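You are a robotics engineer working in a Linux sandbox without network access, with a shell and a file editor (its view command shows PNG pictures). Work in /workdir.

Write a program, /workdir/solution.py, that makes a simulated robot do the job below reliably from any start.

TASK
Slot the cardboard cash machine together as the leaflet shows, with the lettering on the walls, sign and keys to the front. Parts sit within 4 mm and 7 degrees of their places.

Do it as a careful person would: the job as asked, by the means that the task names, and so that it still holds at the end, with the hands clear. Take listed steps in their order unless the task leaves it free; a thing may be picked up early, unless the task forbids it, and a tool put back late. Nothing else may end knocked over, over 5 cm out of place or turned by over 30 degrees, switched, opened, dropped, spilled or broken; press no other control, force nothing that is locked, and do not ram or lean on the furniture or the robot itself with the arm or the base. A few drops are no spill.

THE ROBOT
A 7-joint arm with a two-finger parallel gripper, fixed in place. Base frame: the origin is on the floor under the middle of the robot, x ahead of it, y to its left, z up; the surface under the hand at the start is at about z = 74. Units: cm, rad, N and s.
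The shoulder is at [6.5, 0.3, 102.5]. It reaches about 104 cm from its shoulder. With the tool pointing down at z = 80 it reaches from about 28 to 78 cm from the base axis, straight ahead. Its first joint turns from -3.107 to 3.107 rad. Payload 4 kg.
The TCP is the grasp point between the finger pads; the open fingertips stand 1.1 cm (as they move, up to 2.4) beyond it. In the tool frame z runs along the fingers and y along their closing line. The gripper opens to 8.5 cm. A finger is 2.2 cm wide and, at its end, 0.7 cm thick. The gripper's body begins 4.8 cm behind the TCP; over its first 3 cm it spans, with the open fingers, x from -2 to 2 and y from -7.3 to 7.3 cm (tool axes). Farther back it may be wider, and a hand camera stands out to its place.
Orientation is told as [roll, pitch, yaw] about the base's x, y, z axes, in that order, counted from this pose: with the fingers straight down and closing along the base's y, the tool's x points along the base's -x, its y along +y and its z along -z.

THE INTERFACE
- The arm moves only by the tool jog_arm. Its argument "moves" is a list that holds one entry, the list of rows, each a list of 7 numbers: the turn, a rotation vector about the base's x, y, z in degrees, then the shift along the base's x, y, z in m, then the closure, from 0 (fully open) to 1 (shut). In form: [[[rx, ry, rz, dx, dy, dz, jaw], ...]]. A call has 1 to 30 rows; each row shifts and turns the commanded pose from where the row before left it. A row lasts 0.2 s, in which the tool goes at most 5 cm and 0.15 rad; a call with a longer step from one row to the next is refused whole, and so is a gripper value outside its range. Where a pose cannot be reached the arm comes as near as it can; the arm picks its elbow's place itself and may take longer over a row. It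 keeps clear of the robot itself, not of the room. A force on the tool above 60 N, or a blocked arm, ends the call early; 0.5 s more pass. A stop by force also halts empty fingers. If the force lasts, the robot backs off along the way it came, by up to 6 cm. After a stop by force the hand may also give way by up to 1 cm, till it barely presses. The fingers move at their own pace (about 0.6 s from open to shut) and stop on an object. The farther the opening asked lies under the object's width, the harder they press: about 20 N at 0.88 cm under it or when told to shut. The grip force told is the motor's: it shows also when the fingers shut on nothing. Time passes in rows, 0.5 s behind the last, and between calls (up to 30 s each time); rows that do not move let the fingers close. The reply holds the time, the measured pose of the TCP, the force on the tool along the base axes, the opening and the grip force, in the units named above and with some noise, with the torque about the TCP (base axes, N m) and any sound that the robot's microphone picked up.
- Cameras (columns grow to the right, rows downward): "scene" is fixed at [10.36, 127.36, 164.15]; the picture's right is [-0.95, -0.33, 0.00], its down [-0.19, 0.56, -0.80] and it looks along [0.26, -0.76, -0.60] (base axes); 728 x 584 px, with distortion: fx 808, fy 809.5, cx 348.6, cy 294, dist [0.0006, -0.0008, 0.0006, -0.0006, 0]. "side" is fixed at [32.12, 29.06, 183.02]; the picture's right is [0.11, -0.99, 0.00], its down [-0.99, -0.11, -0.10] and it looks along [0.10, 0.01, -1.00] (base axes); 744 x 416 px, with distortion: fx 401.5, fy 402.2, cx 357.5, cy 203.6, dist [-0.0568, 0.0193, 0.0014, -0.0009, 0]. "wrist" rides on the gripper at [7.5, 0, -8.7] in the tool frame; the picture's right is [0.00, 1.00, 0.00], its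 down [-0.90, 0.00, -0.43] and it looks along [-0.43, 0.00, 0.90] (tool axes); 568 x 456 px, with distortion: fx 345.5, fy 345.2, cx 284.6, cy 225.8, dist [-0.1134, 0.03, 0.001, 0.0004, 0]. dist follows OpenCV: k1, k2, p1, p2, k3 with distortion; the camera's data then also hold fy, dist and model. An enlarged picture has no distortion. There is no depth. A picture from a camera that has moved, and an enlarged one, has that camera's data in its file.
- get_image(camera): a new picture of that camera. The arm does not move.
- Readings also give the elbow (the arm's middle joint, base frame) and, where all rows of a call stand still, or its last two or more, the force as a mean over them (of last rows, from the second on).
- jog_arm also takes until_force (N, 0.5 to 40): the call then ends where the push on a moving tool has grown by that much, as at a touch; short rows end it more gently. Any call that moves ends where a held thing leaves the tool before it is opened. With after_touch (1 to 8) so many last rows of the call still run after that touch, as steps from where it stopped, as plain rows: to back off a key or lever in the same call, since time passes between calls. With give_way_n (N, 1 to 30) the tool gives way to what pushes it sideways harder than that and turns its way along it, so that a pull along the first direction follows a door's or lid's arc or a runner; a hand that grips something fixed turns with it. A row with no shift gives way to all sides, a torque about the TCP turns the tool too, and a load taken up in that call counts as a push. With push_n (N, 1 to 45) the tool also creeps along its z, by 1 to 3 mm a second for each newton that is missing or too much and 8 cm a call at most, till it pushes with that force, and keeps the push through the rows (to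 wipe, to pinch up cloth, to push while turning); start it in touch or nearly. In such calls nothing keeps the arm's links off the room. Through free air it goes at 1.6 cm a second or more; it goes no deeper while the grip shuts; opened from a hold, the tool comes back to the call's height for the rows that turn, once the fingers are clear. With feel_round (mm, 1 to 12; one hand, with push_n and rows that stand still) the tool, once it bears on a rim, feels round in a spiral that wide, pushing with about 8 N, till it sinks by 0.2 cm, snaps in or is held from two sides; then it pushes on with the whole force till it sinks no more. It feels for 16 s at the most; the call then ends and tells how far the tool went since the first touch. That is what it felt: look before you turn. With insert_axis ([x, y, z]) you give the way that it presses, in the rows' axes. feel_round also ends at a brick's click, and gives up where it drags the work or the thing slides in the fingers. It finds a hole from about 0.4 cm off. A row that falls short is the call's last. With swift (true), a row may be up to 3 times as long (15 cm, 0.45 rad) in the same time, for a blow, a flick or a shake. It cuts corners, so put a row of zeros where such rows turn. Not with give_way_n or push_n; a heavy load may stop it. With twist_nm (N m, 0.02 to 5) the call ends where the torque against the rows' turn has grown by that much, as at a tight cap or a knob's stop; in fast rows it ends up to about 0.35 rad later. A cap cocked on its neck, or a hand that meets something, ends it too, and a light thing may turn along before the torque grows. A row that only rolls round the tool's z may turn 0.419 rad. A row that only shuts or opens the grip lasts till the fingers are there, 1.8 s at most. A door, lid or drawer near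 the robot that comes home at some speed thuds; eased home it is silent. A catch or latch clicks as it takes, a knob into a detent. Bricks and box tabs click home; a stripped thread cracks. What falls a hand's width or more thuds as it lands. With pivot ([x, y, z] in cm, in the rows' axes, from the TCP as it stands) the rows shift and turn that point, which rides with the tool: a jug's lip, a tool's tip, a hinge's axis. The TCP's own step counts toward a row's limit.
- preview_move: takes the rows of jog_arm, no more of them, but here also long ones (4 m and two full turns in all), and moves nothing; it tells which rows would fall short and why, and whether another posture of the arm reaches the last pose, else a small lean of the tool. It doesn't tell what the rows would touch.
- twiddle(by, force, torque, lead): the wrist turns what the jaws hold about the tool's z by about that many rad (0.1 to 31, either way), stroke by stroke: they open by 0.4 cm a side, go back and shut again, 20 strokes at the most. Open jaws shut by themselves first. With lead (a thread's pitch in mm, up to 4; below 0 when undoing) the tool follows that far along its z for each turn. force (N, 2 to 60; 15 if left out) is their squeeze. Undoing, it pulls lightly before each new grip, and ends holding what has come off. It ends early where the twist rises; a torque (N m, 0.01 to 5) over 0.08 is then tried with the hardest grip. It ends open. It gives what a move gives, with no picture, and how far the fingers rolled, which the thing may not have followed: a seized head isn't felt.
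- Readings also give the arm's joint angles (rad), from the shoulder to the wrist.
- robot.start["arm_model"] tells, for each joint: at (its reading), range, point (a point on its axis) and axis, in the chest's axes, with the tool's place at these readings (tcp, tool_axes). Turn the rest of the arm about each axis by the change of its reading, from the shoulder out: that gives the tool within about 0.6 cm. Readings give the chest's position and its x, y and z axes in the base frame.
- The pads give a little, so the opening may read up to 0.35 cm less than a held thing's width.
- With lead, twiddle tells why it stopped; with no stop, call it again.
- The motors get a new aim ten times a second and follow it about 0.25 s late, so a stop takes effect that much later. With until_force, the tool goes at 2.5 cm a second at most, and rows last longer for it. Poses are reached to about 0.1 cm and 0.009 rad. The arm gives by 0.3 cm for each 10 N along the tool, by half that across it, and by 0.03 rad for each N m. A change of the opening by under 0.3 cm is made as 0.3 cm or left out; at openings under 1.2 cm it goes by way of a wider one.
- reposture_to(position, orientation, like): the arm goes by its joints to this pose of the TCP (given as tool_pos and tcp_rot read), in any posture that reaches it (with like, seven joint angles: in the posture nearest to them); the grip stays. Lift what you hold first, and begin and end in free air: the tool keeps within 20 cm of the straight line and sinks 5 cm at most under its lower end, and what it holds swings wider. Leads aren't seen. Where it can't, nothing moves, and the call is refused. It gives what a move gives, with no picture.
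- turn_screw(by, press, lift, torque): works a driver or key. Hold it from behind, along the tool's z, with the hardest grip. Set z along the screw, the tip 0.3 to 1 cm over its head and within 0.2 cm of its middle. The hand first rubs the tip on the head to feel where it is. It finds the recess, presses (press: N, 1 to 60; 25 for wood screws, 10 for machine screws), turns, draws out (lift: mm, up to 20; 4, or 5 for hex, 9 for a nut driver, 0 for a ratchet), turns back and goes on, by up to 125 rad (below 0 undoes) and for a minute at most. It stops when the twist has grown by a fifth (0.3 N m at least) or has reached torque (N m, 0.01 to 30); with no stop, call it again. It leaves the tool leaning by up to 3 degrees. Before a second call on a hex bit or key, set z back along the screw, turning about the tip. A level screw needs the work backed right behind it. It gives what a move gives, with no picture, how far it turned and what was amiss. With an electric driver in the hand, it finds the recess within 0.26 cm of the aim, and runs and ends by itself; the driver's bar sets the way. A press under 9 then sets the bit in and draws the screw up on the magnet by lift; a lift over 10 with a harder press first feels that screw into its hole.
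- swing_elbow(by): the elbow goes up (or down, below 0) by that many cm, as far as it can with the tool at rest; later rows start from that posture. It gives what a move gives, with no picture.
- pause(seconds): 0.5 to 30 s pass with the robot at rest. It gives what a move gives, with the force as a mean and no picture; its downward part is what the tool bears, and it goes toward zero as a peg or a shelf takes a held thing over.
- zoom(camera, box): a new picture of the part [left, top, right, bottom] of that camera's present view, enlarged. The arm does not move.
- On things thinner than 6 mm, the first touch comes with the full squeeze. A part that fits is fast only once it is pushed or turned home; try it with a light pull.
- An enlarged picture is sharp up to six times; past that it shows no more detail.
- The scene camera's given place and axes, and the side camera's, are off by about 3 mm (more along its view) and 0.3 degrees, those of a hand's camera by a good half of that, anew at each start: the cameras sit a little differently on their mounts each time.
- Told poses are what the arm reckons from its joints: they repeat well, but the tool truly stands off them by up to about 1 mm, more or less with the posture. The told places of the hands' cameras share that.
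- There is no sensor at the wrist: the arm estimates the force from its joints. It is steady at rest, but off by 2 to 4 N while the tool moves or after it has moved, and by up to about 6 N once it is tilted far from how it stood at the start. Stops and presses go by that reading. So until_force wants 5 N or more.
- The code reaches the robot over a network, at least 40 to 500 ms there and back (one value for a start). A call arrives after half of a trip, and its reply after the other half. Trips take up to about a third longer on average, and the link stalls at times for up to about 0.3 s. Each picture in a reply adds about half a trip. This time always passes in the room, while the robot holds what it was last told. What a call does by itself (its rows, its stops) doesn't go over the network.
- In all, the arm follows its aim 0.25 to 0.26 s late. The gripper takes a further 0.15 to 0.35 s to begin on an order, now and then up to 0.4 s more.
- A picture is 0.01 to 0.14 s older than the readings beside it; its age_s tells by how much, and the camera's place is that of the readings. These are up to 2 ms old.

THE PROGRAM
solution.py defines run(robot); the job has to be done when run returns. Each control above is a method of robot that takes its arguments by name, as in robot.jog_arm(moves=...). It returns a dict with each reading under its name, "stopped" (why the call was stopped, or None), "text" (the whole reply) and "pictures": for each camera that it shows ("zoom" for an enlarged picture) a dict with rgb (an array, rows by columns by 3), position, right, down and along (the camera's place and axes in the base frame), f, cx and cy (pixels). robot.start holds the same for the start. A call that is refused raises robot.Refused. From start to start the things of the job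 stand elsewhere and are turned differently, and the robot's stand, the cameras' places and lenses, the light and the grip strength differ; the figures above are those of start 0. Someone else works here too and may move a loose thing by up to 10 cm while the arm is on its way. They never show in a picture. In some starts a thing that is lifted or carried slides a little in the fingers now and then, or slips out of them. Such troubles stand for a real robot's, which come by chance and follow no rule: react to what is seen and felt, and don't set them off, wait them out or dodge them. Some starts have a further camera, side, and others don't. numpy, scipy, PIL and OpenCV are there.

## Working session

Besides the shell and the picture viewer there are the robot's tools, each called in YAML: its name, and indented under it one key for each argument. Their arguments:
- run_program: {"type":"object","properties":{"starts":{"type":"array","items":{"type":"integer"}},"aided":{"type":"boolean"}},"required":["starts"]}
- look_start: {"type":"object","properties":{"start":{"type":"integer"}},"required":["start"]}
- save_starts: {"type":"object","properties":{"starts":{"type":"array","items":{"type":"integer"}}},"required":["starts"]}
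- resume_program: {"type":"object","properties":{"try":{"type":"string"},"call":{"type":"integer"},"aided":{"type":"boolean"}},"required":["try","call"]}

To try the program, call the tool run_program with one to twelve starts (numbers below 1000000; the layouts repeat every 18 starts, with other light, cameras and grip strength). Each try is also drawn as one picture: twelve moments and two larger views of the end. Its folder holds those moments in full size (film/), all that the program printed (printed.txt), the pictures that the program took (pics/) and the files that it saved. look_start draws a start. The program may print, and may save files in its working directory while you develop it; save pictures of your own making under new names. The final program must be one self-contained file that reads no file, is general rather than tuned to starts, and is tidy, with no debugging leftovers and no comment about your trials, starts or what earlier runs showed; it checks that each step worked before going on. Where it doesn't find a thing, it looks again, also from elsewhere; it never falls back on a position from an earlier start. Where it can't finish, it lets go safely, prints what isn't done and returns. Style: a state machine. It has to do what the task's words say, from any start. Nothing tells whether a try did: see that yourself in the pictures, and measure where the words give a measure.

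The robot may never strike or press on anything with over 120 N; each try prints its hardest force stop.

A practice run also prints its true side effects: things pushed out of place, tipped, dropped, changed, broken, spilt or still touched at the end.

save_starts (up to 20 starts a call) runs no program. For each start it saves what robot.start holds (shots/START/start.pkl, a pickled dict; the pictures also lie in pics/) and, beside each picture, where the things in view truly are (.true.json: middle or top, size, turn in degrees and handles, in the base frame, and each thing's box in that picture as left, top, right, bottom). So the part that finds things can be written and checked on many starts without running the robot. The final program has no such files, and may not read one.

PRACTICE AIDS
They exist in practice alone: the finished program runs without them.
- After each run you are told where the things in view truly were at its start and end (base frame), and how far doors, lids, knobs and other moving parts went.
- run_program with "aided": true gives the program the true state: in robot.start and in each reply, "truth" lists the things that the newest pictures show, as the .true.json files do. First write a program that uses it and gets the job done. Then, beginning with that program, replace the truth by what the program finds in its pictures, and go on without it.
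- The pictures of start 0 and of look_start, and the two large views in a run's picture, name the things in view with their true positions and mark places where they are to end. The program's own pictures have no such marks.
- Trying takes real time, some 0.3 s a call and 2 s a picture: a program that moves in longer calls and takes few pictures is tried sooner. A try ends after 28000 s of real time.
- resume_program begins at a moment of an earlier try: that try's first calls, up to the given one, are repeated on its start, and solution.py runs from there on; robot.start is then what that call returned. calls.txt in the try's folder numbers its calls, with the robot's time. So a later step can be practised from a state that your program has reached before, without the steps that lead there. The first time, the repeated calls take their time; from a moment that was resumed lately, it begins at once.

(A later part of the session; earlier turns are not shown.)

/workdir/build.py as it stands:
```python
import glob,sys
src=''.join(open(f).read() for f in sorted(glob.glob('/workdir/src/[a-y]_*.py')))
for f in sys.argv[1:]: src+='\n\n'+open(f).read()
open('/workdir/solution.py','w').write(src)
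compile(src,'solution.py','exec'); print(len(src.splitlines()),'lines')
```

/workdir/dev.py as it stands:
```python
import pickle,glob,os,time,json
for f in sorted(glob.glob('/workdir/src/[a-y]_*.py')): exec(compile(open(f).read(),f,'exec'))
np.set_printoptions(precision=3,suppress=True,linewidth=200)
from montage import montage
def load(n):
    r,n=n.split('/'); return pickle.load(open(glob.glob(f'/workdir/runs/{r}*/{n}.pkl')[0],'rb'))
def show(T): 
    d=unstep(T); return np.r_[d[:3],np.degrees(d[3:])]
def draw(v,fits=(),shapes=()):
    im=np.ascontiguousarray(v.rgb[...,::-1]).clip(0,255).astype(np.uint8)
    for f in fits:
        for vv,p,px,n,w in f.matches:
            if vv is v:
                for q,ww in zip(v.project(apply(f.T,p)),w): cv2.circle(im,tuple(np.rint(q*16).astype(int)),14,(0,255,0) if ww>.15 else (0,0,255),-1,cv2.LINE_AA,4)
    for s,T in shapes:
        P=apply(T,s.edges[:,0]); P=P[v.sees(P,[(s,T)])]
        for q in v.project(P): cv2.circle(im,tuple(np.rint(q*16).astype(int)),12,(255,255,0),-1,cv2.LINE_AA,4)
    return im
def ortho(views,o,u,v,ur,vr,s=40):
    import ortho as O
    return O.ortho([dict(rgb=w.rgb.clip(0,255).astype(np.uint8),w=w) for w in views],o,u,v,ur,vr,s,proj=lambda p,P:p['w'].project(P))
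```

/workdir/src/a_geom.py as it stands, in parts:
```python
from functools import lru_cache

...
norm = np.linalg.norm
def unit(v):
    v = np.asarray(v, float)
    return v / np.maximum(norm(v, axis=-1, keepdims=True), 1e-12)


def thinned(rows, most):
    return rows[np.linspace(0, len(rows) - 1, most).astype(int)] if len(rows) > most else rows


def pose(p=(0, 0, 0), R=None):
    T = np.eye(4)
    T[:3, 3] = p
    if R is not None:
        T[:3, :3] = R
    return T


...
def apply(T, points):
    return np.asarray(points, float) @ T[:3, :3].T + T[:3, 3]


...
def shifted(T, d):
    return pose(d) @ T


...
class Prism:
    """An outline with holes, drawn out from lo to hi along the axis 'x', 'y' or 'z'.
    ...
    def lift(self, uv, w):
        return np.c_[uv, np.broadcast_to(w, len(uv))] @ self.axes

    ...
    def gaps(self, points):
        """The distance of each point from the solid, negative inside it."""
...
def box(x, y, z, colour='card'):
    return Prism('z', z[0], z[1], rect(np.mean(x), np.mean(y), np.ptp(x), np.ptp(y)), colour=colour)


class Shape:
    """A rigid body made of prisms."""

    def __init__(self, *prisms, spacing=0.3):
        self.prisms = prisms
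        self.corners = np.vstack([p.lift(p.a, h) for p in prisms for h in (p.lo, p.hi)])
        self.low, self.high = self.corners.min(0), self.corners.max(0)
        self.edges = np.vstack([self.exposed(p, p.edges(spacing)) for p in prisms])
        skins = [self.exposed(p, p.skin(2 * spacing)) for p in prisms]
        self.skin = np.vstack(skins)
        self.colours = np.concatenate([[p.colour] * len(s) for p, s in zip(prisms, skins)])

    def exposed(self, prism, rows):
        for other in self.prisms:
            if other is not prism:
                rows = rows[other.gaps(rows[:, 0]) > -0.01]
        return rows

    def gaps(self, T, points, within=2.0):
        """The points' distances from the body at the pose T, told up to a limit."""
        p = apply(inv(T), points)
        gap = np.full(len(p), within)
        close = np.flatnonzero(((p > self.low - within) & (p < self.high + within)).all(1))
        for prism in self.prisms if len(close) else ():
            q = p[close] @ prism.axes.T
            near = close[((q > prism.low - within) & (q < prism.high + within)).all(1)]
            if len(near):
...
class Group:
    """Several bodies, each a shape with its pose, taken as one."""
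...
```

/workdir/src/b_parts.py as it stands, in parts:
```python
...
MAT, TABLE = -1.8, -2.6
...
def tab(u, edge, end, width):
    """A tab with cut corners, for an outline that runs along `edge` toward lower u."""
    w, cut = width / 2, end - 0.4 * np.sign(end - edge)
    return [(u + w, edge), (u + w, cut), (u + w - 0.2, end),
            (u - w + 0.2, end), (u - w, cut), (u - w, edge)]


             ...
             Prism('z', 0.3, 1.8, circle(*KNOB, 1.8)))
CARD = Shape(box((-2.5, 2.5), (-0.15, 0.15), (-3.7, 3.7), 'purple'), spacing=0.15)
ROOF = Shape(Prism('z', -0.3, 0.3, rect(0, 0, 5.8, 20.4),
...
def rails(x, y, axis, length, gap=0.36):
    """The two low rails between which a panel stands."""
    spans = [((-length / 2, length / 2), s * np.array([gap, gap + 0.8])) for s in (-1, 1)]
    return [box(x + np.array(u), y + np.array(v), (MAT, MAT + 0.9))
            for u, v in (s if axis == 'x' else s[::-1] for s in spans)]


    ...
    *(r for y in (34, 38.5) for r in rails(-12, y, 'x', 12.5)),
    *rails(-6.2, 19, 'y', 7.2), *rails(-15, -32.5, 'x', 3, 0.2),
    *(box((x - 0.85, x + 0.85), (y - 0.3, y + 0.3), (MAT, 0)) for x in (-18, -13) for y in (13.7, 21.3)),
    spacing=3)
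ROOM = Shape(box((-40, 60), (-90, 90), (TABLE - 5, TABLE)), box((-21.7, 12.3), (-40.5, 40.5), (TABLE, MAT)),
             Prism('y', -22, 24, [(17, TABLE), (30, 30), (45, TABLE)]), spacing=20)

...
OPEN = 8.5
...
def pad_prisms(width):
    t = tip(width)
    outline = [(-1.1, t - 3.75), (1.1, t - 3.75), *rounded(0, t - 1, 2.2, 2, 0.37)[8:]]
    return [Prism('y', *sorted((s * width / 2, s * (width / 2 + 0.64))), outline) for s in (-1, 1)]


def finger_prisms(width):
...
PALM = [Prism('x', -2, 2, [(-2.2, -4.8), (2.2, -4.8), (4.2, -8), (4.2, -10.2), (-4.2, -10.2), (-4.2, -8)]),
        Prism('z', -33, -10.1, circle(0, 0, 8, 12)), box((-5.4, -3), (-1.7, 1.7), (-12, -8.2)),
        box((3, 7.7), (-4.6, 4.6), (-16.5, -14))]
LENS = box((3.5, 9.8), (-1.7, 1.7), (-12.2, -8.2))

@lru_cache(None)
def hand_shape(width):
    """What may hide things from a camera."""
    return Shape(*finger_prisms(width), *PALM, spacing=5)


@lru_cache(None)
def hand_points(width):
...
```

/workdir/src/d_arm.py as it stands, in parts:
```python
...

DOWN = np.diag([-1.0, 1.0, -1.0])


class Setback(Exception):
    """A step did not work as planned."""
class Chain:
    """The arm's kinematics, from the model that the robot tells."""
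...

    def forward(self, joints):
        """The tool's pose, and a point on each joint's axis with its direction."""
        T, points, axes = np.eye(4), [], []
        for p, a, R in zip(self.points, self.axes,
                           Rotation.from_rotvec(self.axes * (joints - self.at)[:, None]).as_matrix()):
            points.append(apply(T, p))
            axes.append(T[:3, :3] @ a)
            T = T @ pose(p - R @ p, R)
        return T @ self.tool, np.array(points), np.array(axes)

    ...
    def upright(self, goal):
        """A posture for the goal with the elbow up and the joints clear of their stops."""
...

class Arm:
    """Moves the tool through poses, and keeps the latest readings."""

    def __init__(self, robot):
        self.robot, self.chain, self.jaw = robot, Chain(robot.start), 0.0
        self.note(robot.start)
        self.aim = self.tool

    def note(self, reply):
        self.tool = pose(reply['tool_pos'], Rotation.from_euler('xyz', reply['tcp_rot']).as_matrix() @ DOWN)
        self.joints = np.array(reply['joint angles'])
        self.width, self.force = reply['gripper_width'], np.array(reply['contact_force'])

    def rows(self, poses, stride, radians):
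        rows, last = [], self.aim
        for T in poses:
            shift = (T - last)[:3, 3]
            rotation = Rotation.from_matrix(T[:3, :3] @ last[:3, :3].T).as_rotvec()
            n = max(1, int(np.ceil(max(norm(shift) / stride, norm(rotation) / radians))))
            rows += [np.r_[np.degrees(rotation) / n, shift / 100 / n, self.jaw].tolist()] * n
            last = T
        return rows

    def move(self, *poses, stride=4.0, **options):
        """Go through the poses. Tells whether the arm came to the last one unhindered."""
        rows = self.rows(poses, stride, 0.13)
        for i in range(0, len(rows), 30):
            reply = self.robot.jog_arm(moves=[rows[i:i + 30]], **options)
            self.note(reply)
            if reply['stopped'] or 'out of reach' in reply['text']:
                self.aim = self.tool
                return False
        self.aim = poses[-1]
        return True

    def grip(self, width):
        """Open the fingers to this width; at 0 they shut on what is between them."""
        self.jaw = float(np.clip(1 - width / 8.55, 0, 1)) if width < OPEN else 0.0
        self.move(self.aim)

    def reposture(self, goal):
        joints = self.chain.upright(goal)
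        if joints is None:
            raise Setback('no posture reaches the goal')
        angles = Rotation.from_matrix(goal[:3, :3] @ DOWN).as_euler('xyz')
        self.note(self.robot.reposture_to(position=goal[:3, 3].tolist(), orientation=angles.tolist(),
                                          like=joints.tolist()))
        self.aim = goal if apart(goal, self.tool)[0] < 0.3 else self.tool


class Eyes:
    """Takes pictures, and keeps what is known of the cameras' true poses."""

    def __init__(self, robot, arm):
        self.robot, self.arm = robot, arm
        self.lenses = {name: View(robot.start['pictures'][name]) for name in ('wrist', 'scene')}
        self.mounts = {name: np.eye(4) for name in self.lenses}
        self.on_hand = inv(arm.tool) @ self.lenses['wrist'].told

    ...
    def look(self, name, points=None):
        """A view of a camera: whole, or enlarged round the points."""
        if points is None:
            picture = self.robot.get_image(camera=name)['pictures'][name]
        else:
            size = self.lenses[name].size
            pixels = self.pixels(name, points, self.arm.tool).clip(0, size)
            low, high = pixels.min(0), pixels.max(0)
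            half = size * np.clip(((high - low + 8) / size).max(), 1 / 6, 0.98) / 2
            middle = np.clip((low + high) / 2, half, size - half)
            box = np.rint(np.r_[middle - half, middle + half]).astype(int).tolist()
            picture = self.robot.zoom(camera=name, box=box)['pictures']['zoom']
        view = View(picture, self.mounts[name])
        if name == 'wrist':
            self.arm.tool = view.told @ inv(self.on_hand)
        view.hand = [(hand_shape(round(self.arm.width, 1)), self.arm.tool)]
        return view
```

run_program:
  starts: [0]

```text
start 0: the program ran to its end; ended at 129 s after 76 calls; force stops 0; side effects: none; picture: runs/010_start0/film.png
truly, at the start (base frame, cm): yellow motor middle [34.4, 25.8, 75.7], turned 2.0 degrees; red battery middle [34.0, -4.7, 77.2], turned -123.0 degrees; card sleeve middle [34.4, 4.8, 77.5], turned 61.0 degrees; white receipt roll middle [34.0, 9.9, 76.3], turned -178.0 degrees; roller bearer middle [40.0, 58.5, 77.4], turned 0.0 degrees; roller bearer middle [40.0, 54.3, 77.4], turned 0.0 degrees; note roller middle [37.0, 46.5, 76.3], turned 0.0 degrees; note roller middle [42.0, 46.5, 76.3], turned 0.0 degrees; play money bundle middle [36.6, 33.0, 75.4], turned 117.0 degrees; side wall middle [43.0, 67.5, 82.9], turned 0.0 degrees; side wall middle [43.0, 63.0, 82.9], turned 0.0 degrees; front wall middle [55.0, 0.0, 77.8], turned -90.0 degrees; back wall middle [65.0, 0.0, 81.8], turned -90.0 degrees; screen panel middle [60.0, 0.0, 78.8], turned -90.0 degrees; deck panel middle [60.8, 57.5, 77.0], turned -90.0 degrees; key block middle [33.3, 18.5, 75.4], turned -102.0 degrees
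truly, at the end (base frame, cm): yellow motor middle [34.4, 25.8, 75.7], turned 2.0 degrees; red battery middle [34.0, -4.7, 77.2], turned -123.0 degrees; card sleeve middle [34.4, 4.8, 77.5], turned 61.0 degrees; white receipt roll middle [34.0, 9.9, 76.3], turned -178.0 degrees; roller bearer middle [40.0, 58.5, 77.4], turned 0.0 degrees; roller bearer middle [52.7, 28.6, 78.0], turned 1.0 degrees; note roller middle [37.0, 46.5, 76.3], turned 0.0 degrees; note roller middle [42.0, 46.5, 76.3], turned 0.0 degrees; play money bundle middle [36.6, 33.0, 75.4], turned 117.0 degrees; side wall middle [43.0, 67.5, 82.9], turned 0.0 degrees; side wall middle [43.0, 63.0, 82.9], turned 0.0 degrees; front wall middle [55.0, 0.0, 77.8], turned -90.0 degrees; back wall middle [65.0, 0.0, 81.8], turned -90.0 degrees; screen panel middle [60.0, 0.0, 78.8], turned -90.0 degrees; deck panel middle [60.8, 57.5, 77.0], turned -90.0 degrees; key block middle [33.2, 18.5, 75.3], turned -102.0 degrees
 a turn about the tool's z of: [6.283, -1.222]\nchest position: [0.01, 0.02, 102.47]\nchest axes: [[1.0, 0.0, 0.0], [0.0, 1.0, 0.0"
   slide [ 0.054  0.122  0.482 -0.104 -0.286 -0.061]
   jog 6 {'push_n': 3} 103.9 None [52.65, 28.55, 81.67] [0.0, -0.007, 0.0] F [0.5, 0.8, 3.1] M [0.2, -0.24, 0.1] 0.59 18.6 6.1 
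       "t: 103.9\ntool_pos: [52.65, 28.55, 81.67]\ntcp_rot: [0.0, -0.007, 0.0]\ncontact_force: [0.5, 0.8, 3.1]\ntorque: [0.2, -0.24, 0.1]\ngripper_width: 0.59\ngrip_force: 18.6\njoint angles: [0.435, 0.803, -0.202, 1.447, 0.188, 0.906, 2.449]\nelbow: [33.6, 12.19, 131.81]\njoints allow a turn about the tool's z of: [6.283, -1.222]\nchest position: [0.01, 0.02, 102.47]\nchest axes: [[1.0, 0.0, 0.0], [0.0, 1.0, 0.0], "
   slide [ 0.084  0.022  0.312  0.125 -0.286 -0.06 ]
   jog 6 {'push_n': 3} 105.7 None [52.64, 28.45, 81.64] [0.002, -0.007, 0.0] F [0.2, 1.7, 1.5] M [0.2, -0.14, 0.12] 0.59 18.9 6.5 
       "t: 105.7\ntool_pos: [52.64, 28.45, 81.64]\ntcp_rot: [0.002, -0.007, 0.0]\ncontact_force: [0.2, 1.7, 1.5]\ntorque: [0.2, -0.14, 0.12]\ngripper_width: 0.59\ngrip_force: 18.9\njoint angles: [0.431, 0.801, -0.202, 1.45, 0.188, 0.901, 2.452]\nelbow: [33.6, 12.11, 131.81]\njoints allow a turn about the tool's z of: [6.283, -1.222]\nchest position: [0.01, 0.03, 102.47]\nchest axes: [[1.0, 0.0, 0.0], [0.0, 1.0, -0.0"
   slide [ 0.074 -0.078  0.282  0.24  -0.286 -0.06 ]
   jog 1 {} 106.6 None [52.5, 28.5, 83.89] [-0.002, 0.002, 0.0] F [-0.2, -0.5, -0.6] M [0.09, -0.14, 0.05] 0.59 18.5 3.5 
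   jog 3 {} 107.8 None [52.51, 28.53, 82.6] [-0.002, 0.002, 0.0] F [-0.6, -0.5, 0.0] M [0.15, -0.18, 0.0] 0.59 18.8 2.1 
   jog 8 {'push_n': 8, 'feel_round': 2} 126.1 None [52.68, 28.5, 80.88] [0.0, -0.004, 0.018] F [1.0, 3.9, 5.2] M [-0.03, -0.11, -0.01] 0.59 18.7 69.3 
       "t: 126.1\ntool_pos: [52.68, 28.5, 80.88]\ntcp_rot: [0.0, -0.004, 0.018]\ncontact_force: [1.0, 3.9, 5.2]\nmean force: [-0.28, -0.76, 7.62]\ntorque: [-0.03, -0.11, -0.01]\ngripper_width: 0.59\ngrip_force: 18.7\njoint angles: [0.407, 0.824, -0.25, 1.445, 0.234, 0.901, 2.435]\nelbow: [34.48, 11.59, 131.21]\njoints allow a turn about the tool's z of: [6.283, -1.222]\nthe tool went since the first touch: [0.02, -0"
   push [ 0.114 -0.028 -0.478  0.126 -0.113  0.971]
   jog 1 {} 127.8 None [52.64, 28.5, 80.88] [0.0, -0.004, 0.018] F [-0.6, -0.4, -0.7] M [0.12, -0.14, 0.05] 2.0 0.0 3.4 
   jog 2 {} 128.8 None [52.61, 28.1, 88.45] [-0.002, 0.0, 0.003] F [-1.1, 0.6, -0.3] M [-0.11, -0.24, 0.0] 2.0 0.1 0.9
```

```bash
cd /workdir; cut -c1-900 runs/010_start0/printed.txt | grep -v '^       "t:' | cut -c1-700; grep -o 'the tool went.*' runs/010_start0/printed.txt
```

```text
{'stopped': None, 'text': 'would fall short: row 2 (row 2: joint 4 at its end (1 is at the shoulder); short by 22.2 cm and 0.0 rad; no clear posture reaches the last pose from here)', 'would fall short': 'row 2 (row 2: joint 4 at its end (1 is at the shoulder); short by 22.2 cm and 0.0 rad; no clear posture reaches the last pose from here)', 'pictures': {}}
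{'stopped': None, 'text': 'would fall short: row 1 (row 1: joint 6, 7 at its end (1 is at the shoulder); short by 0.1 cm and 0.052 rad; another posture of the arm reaches the last pose)', 'would fall short': 'row 1 (row 1: joint 6, 7 at its end (1 is at the shoulder); short by 0.1 cm and 0.052 rad; another posture of the arm reaches the last pose)', 'pictures': {}}
{'stopped': None, 'text': 'every row is in reach', 'every row is in reach': '', 'pictures': {}}
   jog 27 {} 10.9 None [53.96, 28.91, 93.99] [-0.002, -0.005, -3.138] F [-2.8, -1.5, -0.1] M [0.22, -0.42, 0.2] 8.51 0.0 5.3 
[55.361 28.968 77.043 -0.22  -0.039  0.068] 0.944 500
[ WARN:0@15.627] global loadsave.cpp:1063 imwrite_ Unsupported depth image for selected encoder is fallbacked to CV_8U.
   jog 15 {} 14.7 None [54.91, 28.08, 94.05] [0.002, -0.002, -1.568] F [-1.8, -1.4, -0.4] M [0.26, -0.38, 0.0] 8.51 0.0 3.5 
[54.911 29.241 77.043 -0.281 -0.076  0.065] 0.9219712525667351 487
   jog 15 {} 18.4 None [55.83, 29.03, 94.01] [0.003, 0.0, 0.0] F [-2.7, 0.0, 1.0] M [0.0, -0.41, -0.06] 8.51 0.0 3.1 
[54.684 28.749 77.063 -0.381 -0.031  0.042] 0.98 500
[ 0.384 -0.136 -0.494  0.279 -0.09   0.102] 0.9193548387096774 124
[ 0.377 -0.133 -0.462 -0.03  -0.216  0.026] 0.640625 128
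K [55.031 28.87  76.579 -0.011 -0.002  0.042] mount [0.13  0.147 0.585 0.079 0.008 0.019]
   jog 1 {} 20.6 None [55.83, 29.03, 94.03] [0.003, -0.001, 0.0] F [-2.6, 0.1, 1.0] M [0.0, -0.42, -0.1] 2.0 0.1 1.7 
   jog 14 {} 24.0 None [39.83, 54.06, 85.42] [0.003, -0.001, 0.0] F [-0.8, -0.7, 1.4] M [0.19, -0.08, -0.01] 2.0 0.0 3.4 
bearer [-14.886  25.348   0.58    0.092   0.064   0.045] 0.950920245398773 163
   jog 4 {} 25.7 None [39.97, 54.15, 80.25] [0.002, -0.001, 0.0] F [-1.4, -0.9, 1.3] M [0.04, -0.33, 0.05] 2.0 0.1 1.8 
[-0.156 -0.058  0.052  0.125 -0.055 -0.042]
   jog 1 {} 26.9 None [39.97, 54.18, 80.27] [0.003, -0.001, 0.0] F [-1.6, -0.6, 1.5] M [0.09, -0.33, 0.03] 0.59 18.8 2.5 
   jog 1 {} 27.6 None [39.97, 54.18, 80.27] [0.003, -0.001, 0.0] F [-1.4, -0.4, 1.4] M [0.09, -0.32, 0.03] 0.59 18.5 2.5 
   jog 13 {} 30.8 None [52.4, 28.3, 83.3] [0.003, -0.001, 0.0] F [-1.6, -0.7, 0.0] M [-0.01, -0.24, 0.05] 0.59 18.4 7.4 
K local [ 0.007  0.113  0.048 -0.039  0.049  0.059] 1.0 114
held [ 0.064 -0.008 -0.212  0.258  0.107 -0.002] 0.8571428571428571 126
goal [52.566 28.528 81.358]
   jog 1 {} 31.7 None [52.34, 28.46, 84.06] [0.003, -0.001, 0.0] F [0.1, -1.1, -1.0] M [0.2, -0.05, -0.06] 0.59 18.9 1.7 
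   jog 4 {} 33.1 None [52.35, 28.51, 82.89] [0.002, 0.0, 0.0] F [-1.6, -1.2, 1.2] M [0.15, -0.19, 0.16] 0.59 18.6 2.7 
dy 0 above [-0.216 -0.018  1.532  0.24   0.115 -0.061]
   jog 10 {'until_force': 6} 35.7 None [52.42, 28.46, 82.05] [0.003, -0.001, 0.0] F [-0.3, -2.0, 3.7] M [0.24, -0.23, 0.12] 0.59 18.4 5.2 
   down [-0.146 -0.068  0.692  0.297  0.058 -0.061]
   jog 3 {} 36.8 None [52.37, 28.43, 83.09] [0.003, -0.001, 0.0] F [-1.2, -0.2, 0.1] M [0.11, -0.36, -0.08] 0.59 18.8 2.8 
   jog 1 {} 37.6 None [52.34, 28.45, 83.97] [0.002, -0.001, 0.0] F [-0.9, -0.7, -0.9] M [0.26, -0.21, -0.12] 0.59 18.6 2.4 
   jog 4 {} 39.0 None [52.38, 28.44, 82.76] [0.002, 0.0, 0.0] F [-0.8, 0.0, 1.4] M [0.0, -0.17, 0.25] 0.59 18.4 2.3 
dy 0.03 above [-0.186 -0.088  1.402  0.24   0.115 -0.061]
   jog 10 {'until_force': 6} 41.5 None [52.43, 28.5, 82.03] [0.003, 0.0, 0.0] F [-0.6, -0.2, 4.6] M [-0.08, 0.02, 0.01] 0.59 18.4 5.2 
   down [-0.136 -0.028  0.672  0.297  0.115 -0.061]
   jog 3 {} 42.7 None [52.37, 28.44, 82.99] [0.003, -0.001, 0.0] F [-2.3, -1.1, 0.4] M [0.11, -0.39, -0.07] 0.59 18.8 3.1 
   jog 1 {} 43.5 None [52.33, 28.41, 83.89] [0.003, 0.0, 0.0] F [-1.4, -0.1, 0.0] M [0.04, -0.1, 0.02] 0.59 19.0 2.3 
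   jog 4 {} 44.8 None [52.37, 28.43, 82.77] [0.002, 0.0, 0.0] F [-0.7, -0.3, 1.6] M [0.12, -0.14, 0.01] 0.59 17.9 3.0 
dy -0.03 above [-0.196 -0.098  1.412  0.24   0.115 -0.061]
   jog 10 {'until_force': 6} 47.4 None [52.43, 28.45, 82.03] [0.003, 0.002, 0.0] F [-1.4, -1.8, 5.6] M [0.2, -0.11, 0.08] 0.59 18.9 5.1 
   down [-0.136 -0.078  0.672  0.297  0.23  -0.061]
   jog 3 {} 48.6 None [52.33, 28.43, 82.98] [-0.005, -0.003, 0.0] F [-1.2, -0.9, -0.1] M [0.18, -0.18, 0.01] 0.59 18.7 3.3 
   jog 1 {} 49.3 None [52.38, 28.54, 83.9] [-0.005, -0.003, 0.0] F [-0.5, -1.0, -0.5] M [0.13, -0.1, -0.16] 0.59 18.3 2.5 
   jog 4 {} 50.7 None [52.34, 28.53, 82.75] [-0.005, -0.003, 0.0] F [-1.9, 0.2, 0.8] M [-0.04, -0.21, 0.06] 0.59 18.8 2.4 
dy 0.06 above [-0.226  0.002  1.392 -0.161 -0.057 -0.061]
   jog 10 {'until_force': 6} 53.2 None [52.41, 28.57, 82.04] [-0.005, 0.0, 0.002] F [-0.8, -0.1, 5.6] M [-0.12, 0.11, 0.15] 0.59 18.6 6.4 
   down [-0.156  0.042  0.682 -0.161  0.115  0.053]
   jog 3 {} 54.4 None [52.36, 28.57, 82.96] [-0.005, -0.003, 0.0] F [-1.6, -0.2, -0.6] M [-0.01, -0.36, 0.0] 0.59 18.5 2.9 
   jog 1 {} 55.2 None [52.35, 28.37, 83.82] [-0.005, -0.003, 0.0] F [-1.5, -1.5, -0.6] M [0.26, -0.29, -0.03] 0.59 18.8 2.5 
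   jog 4 {} 56.5 None [52.38, 28.41, 82.69] [-0.007, -0.004, 0.002] F [-1.1, -0.6, 0.9] M [0.07, -0.22, 0.18] 0.59 17.9 2.9 
dy -0.06 above [-0.186 -0.118  1.332 -0.276 -0.115  0.053]
   jog 10 {'until_force': 6} 59.1 None [52.43, 28.42, 82.04] [-0.005, -0.002, 0.002] F [-1.9, -0.6, 5.6] M [0.06, -0.17, 0.11] 0.59 18.9 5.6 
   down [-0.136 -0.108  0.682 -0.161  0.     0.053]
   jog 3 {} 60.3 None [52.35, 28.38, 82.92] [-0.005, -0.003, 0.0] F [-1.3, -1.5, -0.4] M [0.18, -0.23, 0.06] 0.59 19.3 3.4 
   jog 1 {} 61.0 None [52.33, 28.59, 83.78] [-0.005, -0.003, 0.002] F [-1.5, -1.1, 0.0] M [0.13, -0.34, 0.02] 0.59 18.4 2.7 
   jog 4 {} 62.4 None [52.36, 28.57, 82.66] [-0.005, -0.003, 0.0] F [-0.2, -0.5, 1.1] M [-0.01, -0.07, -0.02] 0.59 18.8 3.0 
dy 0.1 above [-0.206  0.042  1.302 -0.161 -0.057 -0.061]
   jog 10 {'until_force': 6} 65.3 stopped in row 10: the force on the tool changed by as much as was asked; the commanded pose now lies on the row's line, as far along as the tool got [52.36, 28.57, 82.06] [-0.007, -0.002, 0.002] F [-0.9, -0.3, 1.4] M [0.06, -0.12, 0.11] 0.59 18.9 7.0 
   down [-0.206  0.042  0.702 -0.276 -0.     0.053]
   jog 3 {} 66.4 None [52.33, 28.58, 83.23] [-0.005, -0.003, 0.0] F [-1.6, 0.4, -0.5] M [-0.1, -0.3, -0.05] 0.59 19.1 3.6 
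   jog 1 {} 67.2 None [52.65, 28.39, 84.01] [0.004, 0.0, 0.0] F [-1.4, -1.1, -0.6] M [0.15, -0.19, 0.0] 0.59 19.1 1.5 
   jog 4 {} 68.5 None [52.62, 28.39, 82.79] [0.002, 0.0, 0.0] F [-0.4, -1.0, 0.7] M [0.13, -0.13, 0.08] 0.59 18.8 2.4 
dy -0.1 above [ 0.054 -0.138  1.432  0.24   0.115 -0.061]
   jog 10 {'until_force': 6} 71.1 None [52.59, 28.4, 82.05] [0.002, -0.002, 0.0] F [-1.8, -1.4, 6.1] M [0.13, -0.09, 0.09] 0.59 18.1 5.7 
   down [ 0.024 -0.128  0.692  0.24   0.    -0.061]
   jog 3 {} 72.3 None [52.62, 28.37, 82.94] [0.002, 0.0, 0.0] F [-0.5, -0.8, 1.3] M [-0.1, -0.18, 0.03] 0.59 18.5 4.1 
   jog 1 {} 73.1 None [52.6, 28.76, 83.96] [0.004, 0.0, 0.002] F [-1.0, -1.1, 0.3] M [0.18, -0.22, 0.01] 0.59 18.9 1.5 
   jog 4 {} 74.4 None [52.61, 28.64, 82.75] [0.002, 0.0, 0.0] F [-1.2, 0.4, 2.2] M [-0.22, -0.18, 0.09] 0.59 18.7 2.4 
dy 0.15 above [ 0.044  0.112  1.392  0.24   0.115 -0.061]
   jog 10 {'until_force': 6} 77.0 None [52.65, 28.62, 81.83] [0.002, -0.002, 0.0] F [-0.8, -0.4, 2.1] M [0.02, -0.34, 0.17] 0.59 18.7 5.1 
   down [ 0.084  0.092  0.472  0.24   0.    -0.061]
   jog 3 {} 78.2 None [52.58, 28.64, 82.96] [0.002, 0.0, 0.0] F [-1.1, -0.5, -0.2] M [0.16, -0.25, 0.05] 0.59 18.8 3.9 
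   jog 1 {} 78.9 None [52.6, 28.37, 83.83] [0.002, 0.0, 0.0] F [-2.2, 0.9, -0.6] M [-0.1, -0.33, 0.08] 0.59 18.9 1.5 
   jog 4 {} 80.3 None [52.59, 28.38, 82.64] [0.002, 0.0, 0.0] F [-1.9, -0.5, 1.5] M [0.16, -0.29, 0.12] 0.59 18.6 2.4 
dy -0.15 above [ 0.024 -0.148  1.282  0.24   0.115 -0.061]
   jog 10 {'until_force': 6} 82.9 None [52.61, 28.41, 82.03] [0.002, -0.002, 0.0] F [-3.4, -0.8, 6.5] M [0.07, -0.28, 0.03] 0.59 19.2 6.0 
   down [ 0.044 -0.118  0.672  0.24   0.    -0.061]
   jog 3 {} 84.0 None [52.55, 28.4, 82.91] [0.004, -0.002, 0.0] F [-0.7, 0.2, -0.8] M [0.07, -0.18, -0.08] 0.59 18.4 3.9 
   jog 1 {} 84.8 None [52.65, 28.8, 83.84] [0.002, 0.0, 0.002] F [-1.1, -0.6, 0.4] M [0.14, -0.2, 0.07] 0.59 18.7 1.3 
   jog 4 {} 86.2 None [52.59, 28.74, 82.66] [0.002, 0.0, 0.002] F [-0.8, 1.3, 1.4] M [-0.14, -0.17, 0.13] 0.59 19.0 2.2 
dy 0.25 above [0.024 0.212 1.302 0.24  0.115 0.054]
   jog 10 {'until_force': 6} 89.1 stopped in row 10: the force on the tool changed by as much as was asked; the commanded pose now lies on the row's line, as far along as the tool got [52.56, 28.74, 82.07] [0.002, 0.0, 0.0] F [-0.8, -0.8, 1.2] M [0.12, -0.1, 0.14] 0.59 18.7 7.1 
   down [-0.006  0.212  0.712  0.24   0.115 -0.061]
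   jog 3 {} 90.3 None [52.62, 28.74, 83.24] [0.002, 0.0, 0.0] F [-1.5, 0.3, -0.4] M [-0.07, -0.26, 0.04] 0.59 19.1 3.7 
   jog 1 {} 91.1 None [52.55, 28.31, 83.89] [-0.004, -0.002, 0.0] F [-1.2, 1.5, -0.6] M [-0.2, -0.28, -0.04] 0.59 18.6 1.6 
   jog 4 {} 92.5 None [52.6, 28.3, 82.75] [-0.005, -0.004, 0.0] F [-0.8, -0.8, 1.8] M [0.17, -0.17, 0.09] 0.59 18.8 2.6 
dy -0.25 above [ 0.034 -0.228  1.392 -0.161 -0.114 -0.061]
   jog 10 {'until_force': 6} 95.1 None [52.65, 28.32, 82.05] [-0.005, -0.002, 0.0] F [-3.2, 0.1, 6.1] M [-0.15, -0.25, 0.05] 0.59 18.9 5.4 
   down [ 0.084 -0.208  0.692 -0.161  0.    -0.061]
   jog 3 {} 96.2 None [52.62, 28.28, 82.96] [-0.004, -0.005, 0.0] F [-1.1, -0.4, -1.1] M [0.19, -0.05, 0.05] 0.59 18.9 4.2 
   jog 1 {} 97.0 None [52.62, 28.74, 83.89] [-0.006, -0.004, 0.0] F [-0.8, -0.1, 0.3] M [0.01, -0.19, -0.04] 0.59 18.7 1.5 
   jog 3 {} 98.2 None [52.56, 28.71, 82.47] [-0.006, -0.004, 0.0] F [-0.6, 0.0, 0.6] M [0.1, -0.25, -0.05] 0.59 18.5 2.3 
   jog 8 {'push_n': 3} 100.4 None [52.6, 28.69, 81.9] [-0.006, -0.004, 0.0] F [-1.6, -2.2, 1.0] M [0.26, -0.19, 0.18] 0.59 18.6 4.7 
   push [ 0.034  0.162  0.542 -0.218 -0.114 -0.062]
   jog 6 {'push_n': 3} 102.1 None [52.62, 28.65, 81.84] [-0.004, -0.007, 0.0] F [1.3, -1.8, 3.1] M [0.37, -0.16, 0.18] 0.59 19.0 6.7 
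   slide [ 0.054  0.122  0.482 -0.104 -0.286 -0.061]
   jog 6 {'push_n': 3} 103.9 None [52.65, 28.55, 81.67] [0.0, -0.007, 0.0] F [0.5, 0.8, 3.1] M [0.2, -0.24, 0.1] 0.59 18.6 6.1 
   slide [ 0.084  0.022  0.312  0.125 -0.286 -0.06 ]
   jog 6 {'push_n': 3} 105.7 None [52.64, 28.45, 81.64] [0.002, -0.007, 0.0] F [0.2, 1.7, 1.5] M [0.2, -0.14, 0.12] 0.59 18.9 6.5 
   slide [ 0.074 -0.078  0.282  0.24  -0.286 -0.06 ]
   jog 1 {} 106.6 None [52.5, 28.5, 83.89] [-0.002, 0.002, 0.0] F [-0.2, -0.5, -0.6] M [0.09, -0.14, 0.05] 0.59 18.5 3.5 
   jog 3 {} 107.8 None [52.51, 28.53, 82.6] [-0.002, 0.002, 0.0] F [-0.6, -0.5, 0.0] M [0.15, -0.18, 0.0] 0.59 18.8 2.1 
   jog 8 {'push_n': 8, 'feel_round': 2} 126.1 None [52.68, 28.5, 80.88] [0.0, -0.004, 0.018] F [1.0, 3.9, 5.2] M [-0.03, -0.11, -0.01] 0.59 18.7 69.3 
   push [ 0.114 -0.028 -0.478  0.126 -0.113  0.971]
   jog 1 {} 127.8 None [52.64, 28.5, 80.88] [0.0, -0.004, 0.018] F [-0.6, -0.4, -0.7] M [0.12, -0.14, 0.05] 2.0 0.0 3.4 
   jog 2 {} 128.8 None [52.61, 28.1, 88.45] [-0.002, 0.0, 0.003] F [-1.1, 0.6, -0.3] M [-0.11, -0.24, 0.0] 2.0 0.1 0.9 
the tool went since the first touch: [0.02, -0"
```

```bash
cd /workdir
python3 - <<'E'
s=open('src/a_geom.py').read()
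s=s.replace("from functools import lru_cache","from functools import cached_property, lru_cache")
a=s.index('class Shape:'); b=s.index('    def exposed(')
s=s[:a]+'''class Shape:
    """A rigid body made of prisms."""

    def __init__(self, *prisms, spacing=0.3):
        self.prisms, self.spacing = prisms, spacing
        self.corners = np.vstack([p.lift(p.a, h) for p in prisms for h in (p.lo, p.hi)])
        self.low, self.high = self.corners.min(0), self.corners.max(0)

    @cached_property
    def edges(self):
        return np.vstack([self.exposed(p, p.edges(self.spacing)) for p in self.prisms])

    @cached_property
    def skin(self):
        """Points on the surface with their normals, and the names of their colours."""
        skins = [self.exposed(p, p.skin(2 * self.spacing)) for p in self.prisms]
        return np.vstack(skins), np.concatenate([[p.colour] * len(s) for p, s in zip(self.prisms, skins)])

'''+s[b:]
s+='''

class Obstacles:
    """Bodies that a moving shape has to keep clear of."""

    def __init__(self, bodies):
        self.bodies = list(bodies)
        self.points = Group(self.bodies).edges[:, 0]
        corners = [apply(T, shape.corners) for shape, T in self.bodies]
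        self.low, self.high = (np.array([f(c, 0) for c in corners]) for f in (np.min, np.max))

    def gap(self, shape, T, within):
        """The least distance of the shape at the pose T from them, told up to a limit."""
        corners = apply(T, shape.corners)
        low, high = corners.min(0) - within, corners.max(0) + within
        near = self.points[((self.points > low) & (self.points < high)).all(1)]
        gap = shape.gaps(T, near, within).min(initial=within)
        for i in np.flatnonzero(((self.high > low) & (self.low < high)).all(1)):
            body, at = self.bodies[i]
            gap = min(gap, body.gaps(at, corners, within).min())
        return gap
'''
open('src/a_geom.py','w').write(s)

s=open('src/b_parts.py').read()
a=s.index('@lru_cache(None)\ndef hand_shape')
s=s[:a]+'''@lru_cache(None)
def hand(width, lens=True):
    return Shape(*finger_prisms(width), *PALM, *[LENS] * lens)


PADS = Shape(*pad_prisms(OPEN), spacing=0.15)
'''
s=s.replace("CARD = Shape(box((-2.5, 2.5), (-0.15, 0.15), (-3.7, 3.7), 'purple'), spacing=0.15)","CARD = Shape(Prism('y', -0.15, 0.15, [(-2.5, 4.1), (2.5, 4.1), *tab(0, 0, -4.1, 5)[1:-1]], colour='purple'),\n             spacing=0.15)")
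s=s.replace("*rails(-6.2, 19, 'y', 7.2), *rails(-15, -32.5, 'x', 3, 0.2),","*rails(-6.1, 19, 'y', 7.2), *rails(-15.4, -32.4, 'x', 4, 0.2),")
s=s.replace("    spacing=3)\nROOM","    spacing=0.6)\nROOM")
s=s.replace("ROOM = Shape(box((-40, 60), (-90, 90), (TABLE - 5, TABLE)), box((-21.7, 12.3), (-40.5, 40.5), (TABLE, MAT)),\n             Prism('y', -22, 24, [(17, TABLE), (30, 30), (45, TABLE)]), spacing=20)",
"CUTTING_MAT = Shape(box((-21.3, 12.1), (-40.9, 40.7), (TABLE, MAT)), spacing=0.6)\nROOM = Shape(box((-40, 60), (-90, 90), (TABLE - 5, TABLE)),\n             Prism('y', -22, 24, [(17, TABLE), (30, 30), (45, TABLE)]), spacing=3)")
open('src/b_parts.py','w').write(s)

s=open('src/d_arm.py').read()
s=s.replace("hand_shape(round(self.arm.width, 1))","hand(round(self.arm.width, 1), name != 'wrist')")
a=s.index('class Arm:'); b=s.index('class Eyes:')
s=s[:a]+'''class Arm:
    """Moves the tool through poses, and keeps the latest readings."""

    def __init__(self, robot):
        self.robot, self.chain, self.jaw = robot, Chain(robot.start), 0.0
        self.note(robot.start)

    def note(self, reply):
        self.tool = pose(reply['tool_pos'], Rotation.from_euler('xyz', reply['tcp_rot']).as_matrix() @ DOWN)
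        self.joints = np.array(reply['joint angles'])
        self.width, self.force = reply['gripper_width'], np.array(reply['contact_force'])

    def rows(self, poses, stride, radians):
        rows, last = [], self.tool
        for T in poses:
            shift = (T - last)[:3, 3]
            rotation = Rotation.from_matrix(T[:3, :3] @ last[:3, :3].T).as_rotvec()
            n = max(1, int(np.ceil(max(norm(shift) / stride, norm(rotation) / radians))))
            rows += [np.r_[np.degrees(rotation) / n, shift / 100 / n, self.jaw].tolist()] * n
            last = T
        return rows

    def reaches(self, poses):
        """Whether the arm can go through the poses from its present posture."""
        rows = self.rows(thinned(np.array(poses), 28), 100, 3.2)
        return 'fall short' not in self.robot.preview_move(moves=[rows])['text']

    def move(self, *poses, stride=4.6, **options):
        """Go through the poses. Tells whether nothing stopped the arm."""
        rows = self.rows(poses, stride, 0.145)
        for i in range(0, len(rows), 30):
            reply = self.robot.jog_arm(moves=[rows[i:i + 30]], **options)
            self.note(reply)
            if reply['stopped'] or 'out of reach' in reply['text']:
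                return False
        return True

    def set_jaw(self, width):
        """The opening for the moves to come; at 0 the fingers shut on what is between them."""
        self.jaw = float(np.clip(1 - width / 8.55, 0, 1)) if width < OPEN else 0.0

    def grip(self, width):
        self.set_jaw(width)
        self.move(self.tool)

    def reposture(self, goal):
        joints = self.chain.upright(goal)
        if joints is None:
            raise Setback('no posture reaches the goal')
        angles = Rotation.from_matrix(goal[:3, :3] @ DOWN).as_euler('xyz')
        self.note(self.robot.reposture_to(position=goal[:3, 3].tolist(), orientation=angles.tolist(),
                                          like=joints.tolist()))


'''+s[b:]
s=s.replace('''    def forward(self, joints):''','''    def stretch(self, tools):
        """For tool poses and a raised elbow: the wrist's distance from the shoulder, its bend and its roll."""
        y, z = tools[..., :3, 1], tools[..., :3, 2]
        out = tools[..., :3, 3] - WRIST * z - self.shoulder
        distance = norm(out, axis=-1, keepdims=True)
        up = unit(Z - unit(out) * unit(out)[..., 2:])
        along = (FOREARM ** 2 - UPPER_ARM ** 2 + distance ** 2) / (2 * distance)
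        forearm = unit(along * unit(out) - np.sqrt((FOREARM ** 2 - along ** 2).clip(0)) * up)
        hinge = np.cross(up, out)
        hinge = unit(hinge - (forearm + z) * (hinge * z).sum(-1, keepdims=True)
                     / (1 + (forearm * z).sum(-1, keepdims=True)))
        roll = np.arctan2((np.cross(hinge, y) * z).sum(-1), -(hinge * y).sum(-1))
        swivel = np.cross(forearm, z)
        roll_alone = np.arctan2((np.cross(swivel, y) * z).sum(-1), -(swivel * y).sum(-1))
        bend = np.arccos((forearm * z).sum(-1).clip(-1, 1))
        return distance[..., 0], bend, np.where(bend > 0.5, roll_alone, roll)

    def within_reach(self, T, nearest, farthest):
        """The pose, shifted level toward the shoulder or away from it as far as the reach demands."""
        out = T[:3, 3] - WRIST * T[:3, 2] - self.shoulder
        level = np.sqrt(max(np.clip(norm(out), nearest, farthest) ** 2 - out[2] ** 2, 0))
        return shifted(T, np.r_[unit(out[:2]) * level - out[:2], 0])

    def forward(self, joints):''')
s=s.replace("DOWN = np.diag([-1.0, 1.0, -1.0])\n","DOWN = np.diag([-1.0, 1.0, -1.0])\nUPPER_ARM, FOREARM, WRIST = 42.08, 31.43, 30.95\n")
open('src/d_arm.py','w').write(s)
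E
cat > t7.py <<'E'
from dev import *
s=pickle.load(open('shots/1/start.pkl','rb')); c=Chain(s)
rng=np.random.default_rng(0)
for i in range(25):
    q=np.array([rng.uniform(-.3,1.1),rng.uniform(0,1),0,rng.uniform(.3,2.4),rng.uniform(-1,1),rng.uniform(0,1.8),rng.uniform(-3,3)])
    T=c.forward(q)[0]; print(q,np.array(c.stretch(T)))
for q4 in (.035,.2,.3,.4,2.4,2.53): print(q4,c.stretch(c.forward(np.array([0,.5,0,q4,0,1,0]))[0])[0])
import json
for i in range(18):
    t=json.load(open(f'shots/{i}/pics/000_scene.true.json'))
    print(i,[(x['name'][:9],x['centre'][:2]) for x in t['things'] if x['name'] in('back wall',)],[(x['name'].split()[-1],x['centre'],x['yaw'],x['tilt']) for x in t['things'] if x['name'].split()[-1] in('motor','battery','sleeve','roll','bundle','block')])
E
python3 t7.py
```

```text
[ 0.592  0.27   0.     0.386 -0.967  1.464  2.477] [72.18   1.463  2.475]
[ 0.549  0.729  0.     1.442  0.87   1.469 -2.984] [55.652  1.469 -2.985]
[ 0.9    0.034  0.     1.832 -0.649  1.554  0.249] [45.574  1.552  0.245]
[ 0.12   0.423  0.     0.359 -0.751  1.207  0.883] [72.358  1.206  0.881]
[0.562 0.384 0.    2.394 0.962 1.234 0.903] [28.576  1.235  0.901]
[ 0.664  0.389  0.     0.584  0.443  0.946 -1.139] [70.468  0.947 -1.141]
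[ 0.38   0.889  0.     2.261 -0.284  1.029 -1.069] [32.778  1.029 -1.069]
[0.532 0.338 0.    1.122 0.781 0.409 0.739] [62.475  0.41   1.52 ]
[-0.182  0.833  0.     1.953 -0.521  1.578 -2.649] [42.116  1.578 -2.65 ]
[ 0.171  0.15   0.     1.246  0.593  0.415 -2.688] [60.017  0.417 -2.095]
[0.266 0.199 0.    0.491 0.161 0.538 1.032] [71.354  0.538  1.026]
[-0.021  0.942  0.     1.067 -0.789  1.132  2.563] [63.547  1.132  2.561]
[ 0.317  0.955  0.     1.35  -0.15   1.116  2.971] [57.785  1.116  2.969]
[ 1.029  0.46   0.     1.891 -0.005  0.953  1.715] [43.88   0.953  1.712]
[0.281 0.734 0.    1.793 0.864 0.207 1.374] [46.606  0.207  2.236]
[0.998 0.968 0.    0.331 0.727 1.766 2.743] [72.523  1.767  2.741]
[-0.092  0.973  0.     2.169  0.645  0.864 -1.606] [35.608  0.863 -1.606]
[0.823 0.924 0.    0.859 0.078 0.797 2.586] [66.981  0.797  2.583]
[-0.243  0.732  0.     1.59  -0.943  1.295 -2.904] [52.058  1.294 -2.906]
[ 0.761  0.513  0.     2.251 -0.868  1.514 -2.6  ] [33.114  1.514 -2.601]
[ 0.182  0.43   0.     2.329  0.124  0.466 -1.55 ] [30.665  0.466 -1.43 ]
[ 0.943  0.226  0.     0.562 -0.423  1.055  0.325] [70.701  1.054  0.321]
[ 0.834  0.56   0.     0.906 -0.174  1.473  0.759] [66.27   1.472  0.757]
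[ 1.043  0.369  0.     1.46   0.188  1.527 -2.127] [55.222  1.527 -2.13 ]
[0.269 0.91  0.    0.39  0.645 0.748 1.979] [72.137  0.748  1.976]
0.035 73.50166102359843
0.2 73.15348874393736
0.3 72.70516920180471
0.4 72.07910849450806
2.4 28.428653676688402
2.53 24.35111283075189
0 [('back wall', [65.0, 0.0])] [('motor', [34.4, 25.8, 75.7], 2.0, 0), ('battery', [34.0, -4.7, 77.2], -123.0, 0), ('sleeve', [34.4, 4.8, 77.5], 61.0, 0), ('roll', [34.0, 9.9, 76.3], -178.0, 0), ('bundle', [36.6, 33.0, 75.4], 117.0, 0), ('block', [33.3, 18.5, 75.4], -102.0, 18)]
1 [('back wall', [65.0, 0.0])] [('motor', [37.4, 16.1, 75.7], 36.0, 0), ('battery', [41.9, -16.4, 74.8], 25.0, 90), ('sleeve', [39.5, 2.5, 77.5], -90.0, 0), ('roll', [36.6, 7.9, 76.3], 62.0, 0), ('bundle', [36.8, 36.2, 75.4], -88.0, 0), ('block', [35.2, 26.3, 75.4], 167.0, 0)]
2 [('back wall', [65.0, -5.0])] [('motor', [34.2, 6.4, 75.7], 127.0, 0), ('battery', [42.3, -13.2, 77.2], -66.0, 0), ('sleeve', [39.8, 0.0, 77.5], -96.0, 0), ('roll', [32.3, -10.7, 75.5], 140.0, 0), ('bundle', [34.9, 31.5, 75.4], 72.0, 0), ('block', [39.0, 19.5, 75.4], -90.0, 0)]
3 [('back wall', [65.0, -5.0])] [('motor', [32.8, -1.0, 75.6], -131.0, 19), ('battery', [39.8, -3.9, 77.2], 39.0, 0), ('sleeve', [35.5, -13.9, 77.5], -146.0, 0), ('roll', [36.8, 15.9, 76.3], -84.0, 0), ('bundle', [38.7, 29.5, 75.4], 0.0, 0), ('block', [37.2, 20.9, 75.4], 2.0, 0)]
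4 [('back wall', [65.0, 5.0])] [('motor', [32.5, 40.7, 75.4], 94.0, 26), ('battery', [37.0, 19.1, 77.2], -10.0, 0), ('sleeve', [34.8, 6.9, 77.5], -124.0, 0), ('roll', [35.3, -3.4, 76.3], 126.0, 0), ('bundle', [40.1, 41.0, 75.4], -9.0, 0), ('block', [35.5, 29.7, 75.4], -142.0, 0)]
5 [('back wall', [65.0, 0.0])] [('motor', [34.2, -9.5, 75.7], 179.0, 0), ('battery', [36.4, 9.3, 77.2], 77.0, 0), ('sleeve', [36.8, 2.0, 77.5], -5.0, 0), ('roll', [32.0, 7.7, 75.5], 74.0, 0), ('bundle', [35.6, 34.7, 75.4], 74.0, 0), ('block', [32.5, 17.4, 75.2], 111.0, 12)]
6 [('back wall', [70.0, 0.0])] [('motor', [40.8, 2.8, 75.7], -168.0, 0), ('battery', [41.4, 9.6, 77.2], 145.0, 0), ('sleeve', [44.3, -7.9, 77.5], -177.0, 0), ('roll', [44.3, 17.6, 76.3], -90.0, 0), ('bundle', [43.7, 34.5, 75.4], 0.0, 0), ('block', [38.0, 24.5, 75.3], 76.0, 16)]
7 [('back wall', [70.0, -10.0])] [('motor', [43.3, 1.2, 75.7], 22.0, 0), ('battery', [39.8, -5.8, 77.2], -126.0, 0), ('sleeve', [41.1, -18.7, 77.5], 95.0, 0), ('roll', [35.8, 8.5, 75.1], -88.0, 90), ('bundle', [40.7, 25.7, 75.4], 15.0, 0), ('block', [40.6, 14.1, 75.4], 93.0, 0)]
8 [('back wall', [65.0, 5.0])] [('motor', [39.5, 17.5, 75.7], 0.0, 0), ('battery', [38.5, 12.5, 77.2], -90.0, 0), ('sleeve', [39.0, -4.1, 77.5], 130.0, 0), ('roll', [30.2, 14.6, 75.1], 96.0, 90), ('bundle', [37.5, 32.1, 75.4], -93.0, 0), ('block', [36.4, 24.8, 75.4], -80.0, 0)]
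9 [('back wall', [65.0, 0.0])] [('motor', [33.6, -6.3, 75.7], -171.0, 0), ('battery', [40.6, 4.2, 77.2], 52.0, 0), ('sleeve', [40.1, -11.0, 77.5], 165.0, 0), ('roll', [35.5, 7.4, 76.3], -56.0, 0), ('bundle', [35.0, 34.8, 75.4], -79.0, 0), ('block', [36.8, 25.4, 75.4], -81.0, 0)]
10 [('back wall', [75.0, 0.0])] [('motor', [42.1, 16.0, 75.3], 88.0, 22), ('battery', [45.0, -6.9, 77.2], 159.0, 0), ('sleeve', [50.7, 0.5, 77.5], -76.0, 0), ('roll', [49.3, 17.6, 76.3], -90.0, 0), ('bundle', [52.0, 36.9, 75.4], 0.0, 0), ('block', [44.7, 6.7, 75.4], -37.0, 0)]
11 [('back wall', [70.0, 5.0])] [('motor', [38.1, -5.0, 75.7], 59.0, 17), ('battery', [41.8, 23.9, 77.2], 10.0, 0), ('sleeve', [48.1, -8.0, 77.3], -3.0, 13), ('roll', [37.2, 7.2, 75.5], -6.0, 0), ('bundle', [43.4, 41.1, 75.4], 171.0, 0), ('block', [44.0, 29.5, 75.4], -90.0, 0)]
12 [('back wall', [65.0, -10.0])] [('motor', [37.7, 5.9, 75.7], 166.0, 0), ('battery', [33.7, -12.1, 77.2], -139.0, 0), ('sleeve', [38.8, -17.8, 77.5], 108.0, 0), ('roll', [39.9, 25.2, 76.3], -39.0, 0), ('bundle', [33.0, 23.7, 75.3], -2.0, 15), ('block', [34.7, -7.1, 75.4], 180.0, 0)]
13 [('back wall', [75.0, -5.0])] [('motor', [49.3, -13.4, 75.7], 1.0, 0), ('battery', [47.6, 23.5, 77.2], 117.0, 0), ('sleeve', [49.5, -2.5, 77.5], -90.0, 0), ('roll', [40.6, 38.9, 75.1], 83.0, 90), ('bundle', [47.0, 29.6, 75.4], -78.0, 0), ('block', [46.1, 14.7, 75.4], 163.0, 0)]
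14 [('back wall', [35.3, -70.7])] [('motor', [17.2, -50.6, 75.7], -15.0, 0), ('battery', [21.7, -38.0, 76.4], 49.0, 0), ('sleeve', [11.4, -56.1, 77.5], -143.0, 0), ('roll', [21.4, -47.0, 76.3], 167.0, 0), ('bundle', [39.5, -26.3, 75.4], -22.0, 0), ('block', [34.3, -35.0, 75.4], -135.0, 0)]
15 [('back wall', [70.0, -10.0])] [('motor', [42.4, 6.0, 75.7], 134.0, 0), ('battery', [41.8, -16.6, 77.2], 121.0, 0), ('sleeve', [39.4, -5.9, 77.5], 128.0, 0), ('roll', [35.1, 12.4, 75.1], -79.0, 90), ('bundle', [40.1, 24.2, 75.4], -151.0, 0), ('block', [44.0, 14.5, 75.4], -90.0, 0)]
16 [('back wall', [75.0, -5.0])] [('motor', [44.2, -14.5, 75.7], -35.0, 0), ('battery', [44.5, 18.2, 77.2], 100.0, 0), ('sleeve', [45.9, -2.6, 77.5], -147.0, 0), ('roll', [45.5, 12.0, 76.3], -64.0, 0), ('bundle', [46.6, 28.5, 75.4], 50.0, 0), ('block', [49.0, 19.5, 75.4], -90.0, 0)]
17 [('back wall', [75.0, -10.0])] [('motor', [42.5, 5.0, 75.5], -155.0, 14), ('battery', [45.6, -3.2, 77.2], 20.0, 0), ('sleeve', [52.2, -7.6, 77.5], 167.0, 0), ('roll', [52.0, -19.1, 76.3], 151.0, 0), ('bundle', [47.3, 23.1, 75.4], -1.0, 0), ('block', [49.0, 14.5, 75.4], -90.0, 0)]
```

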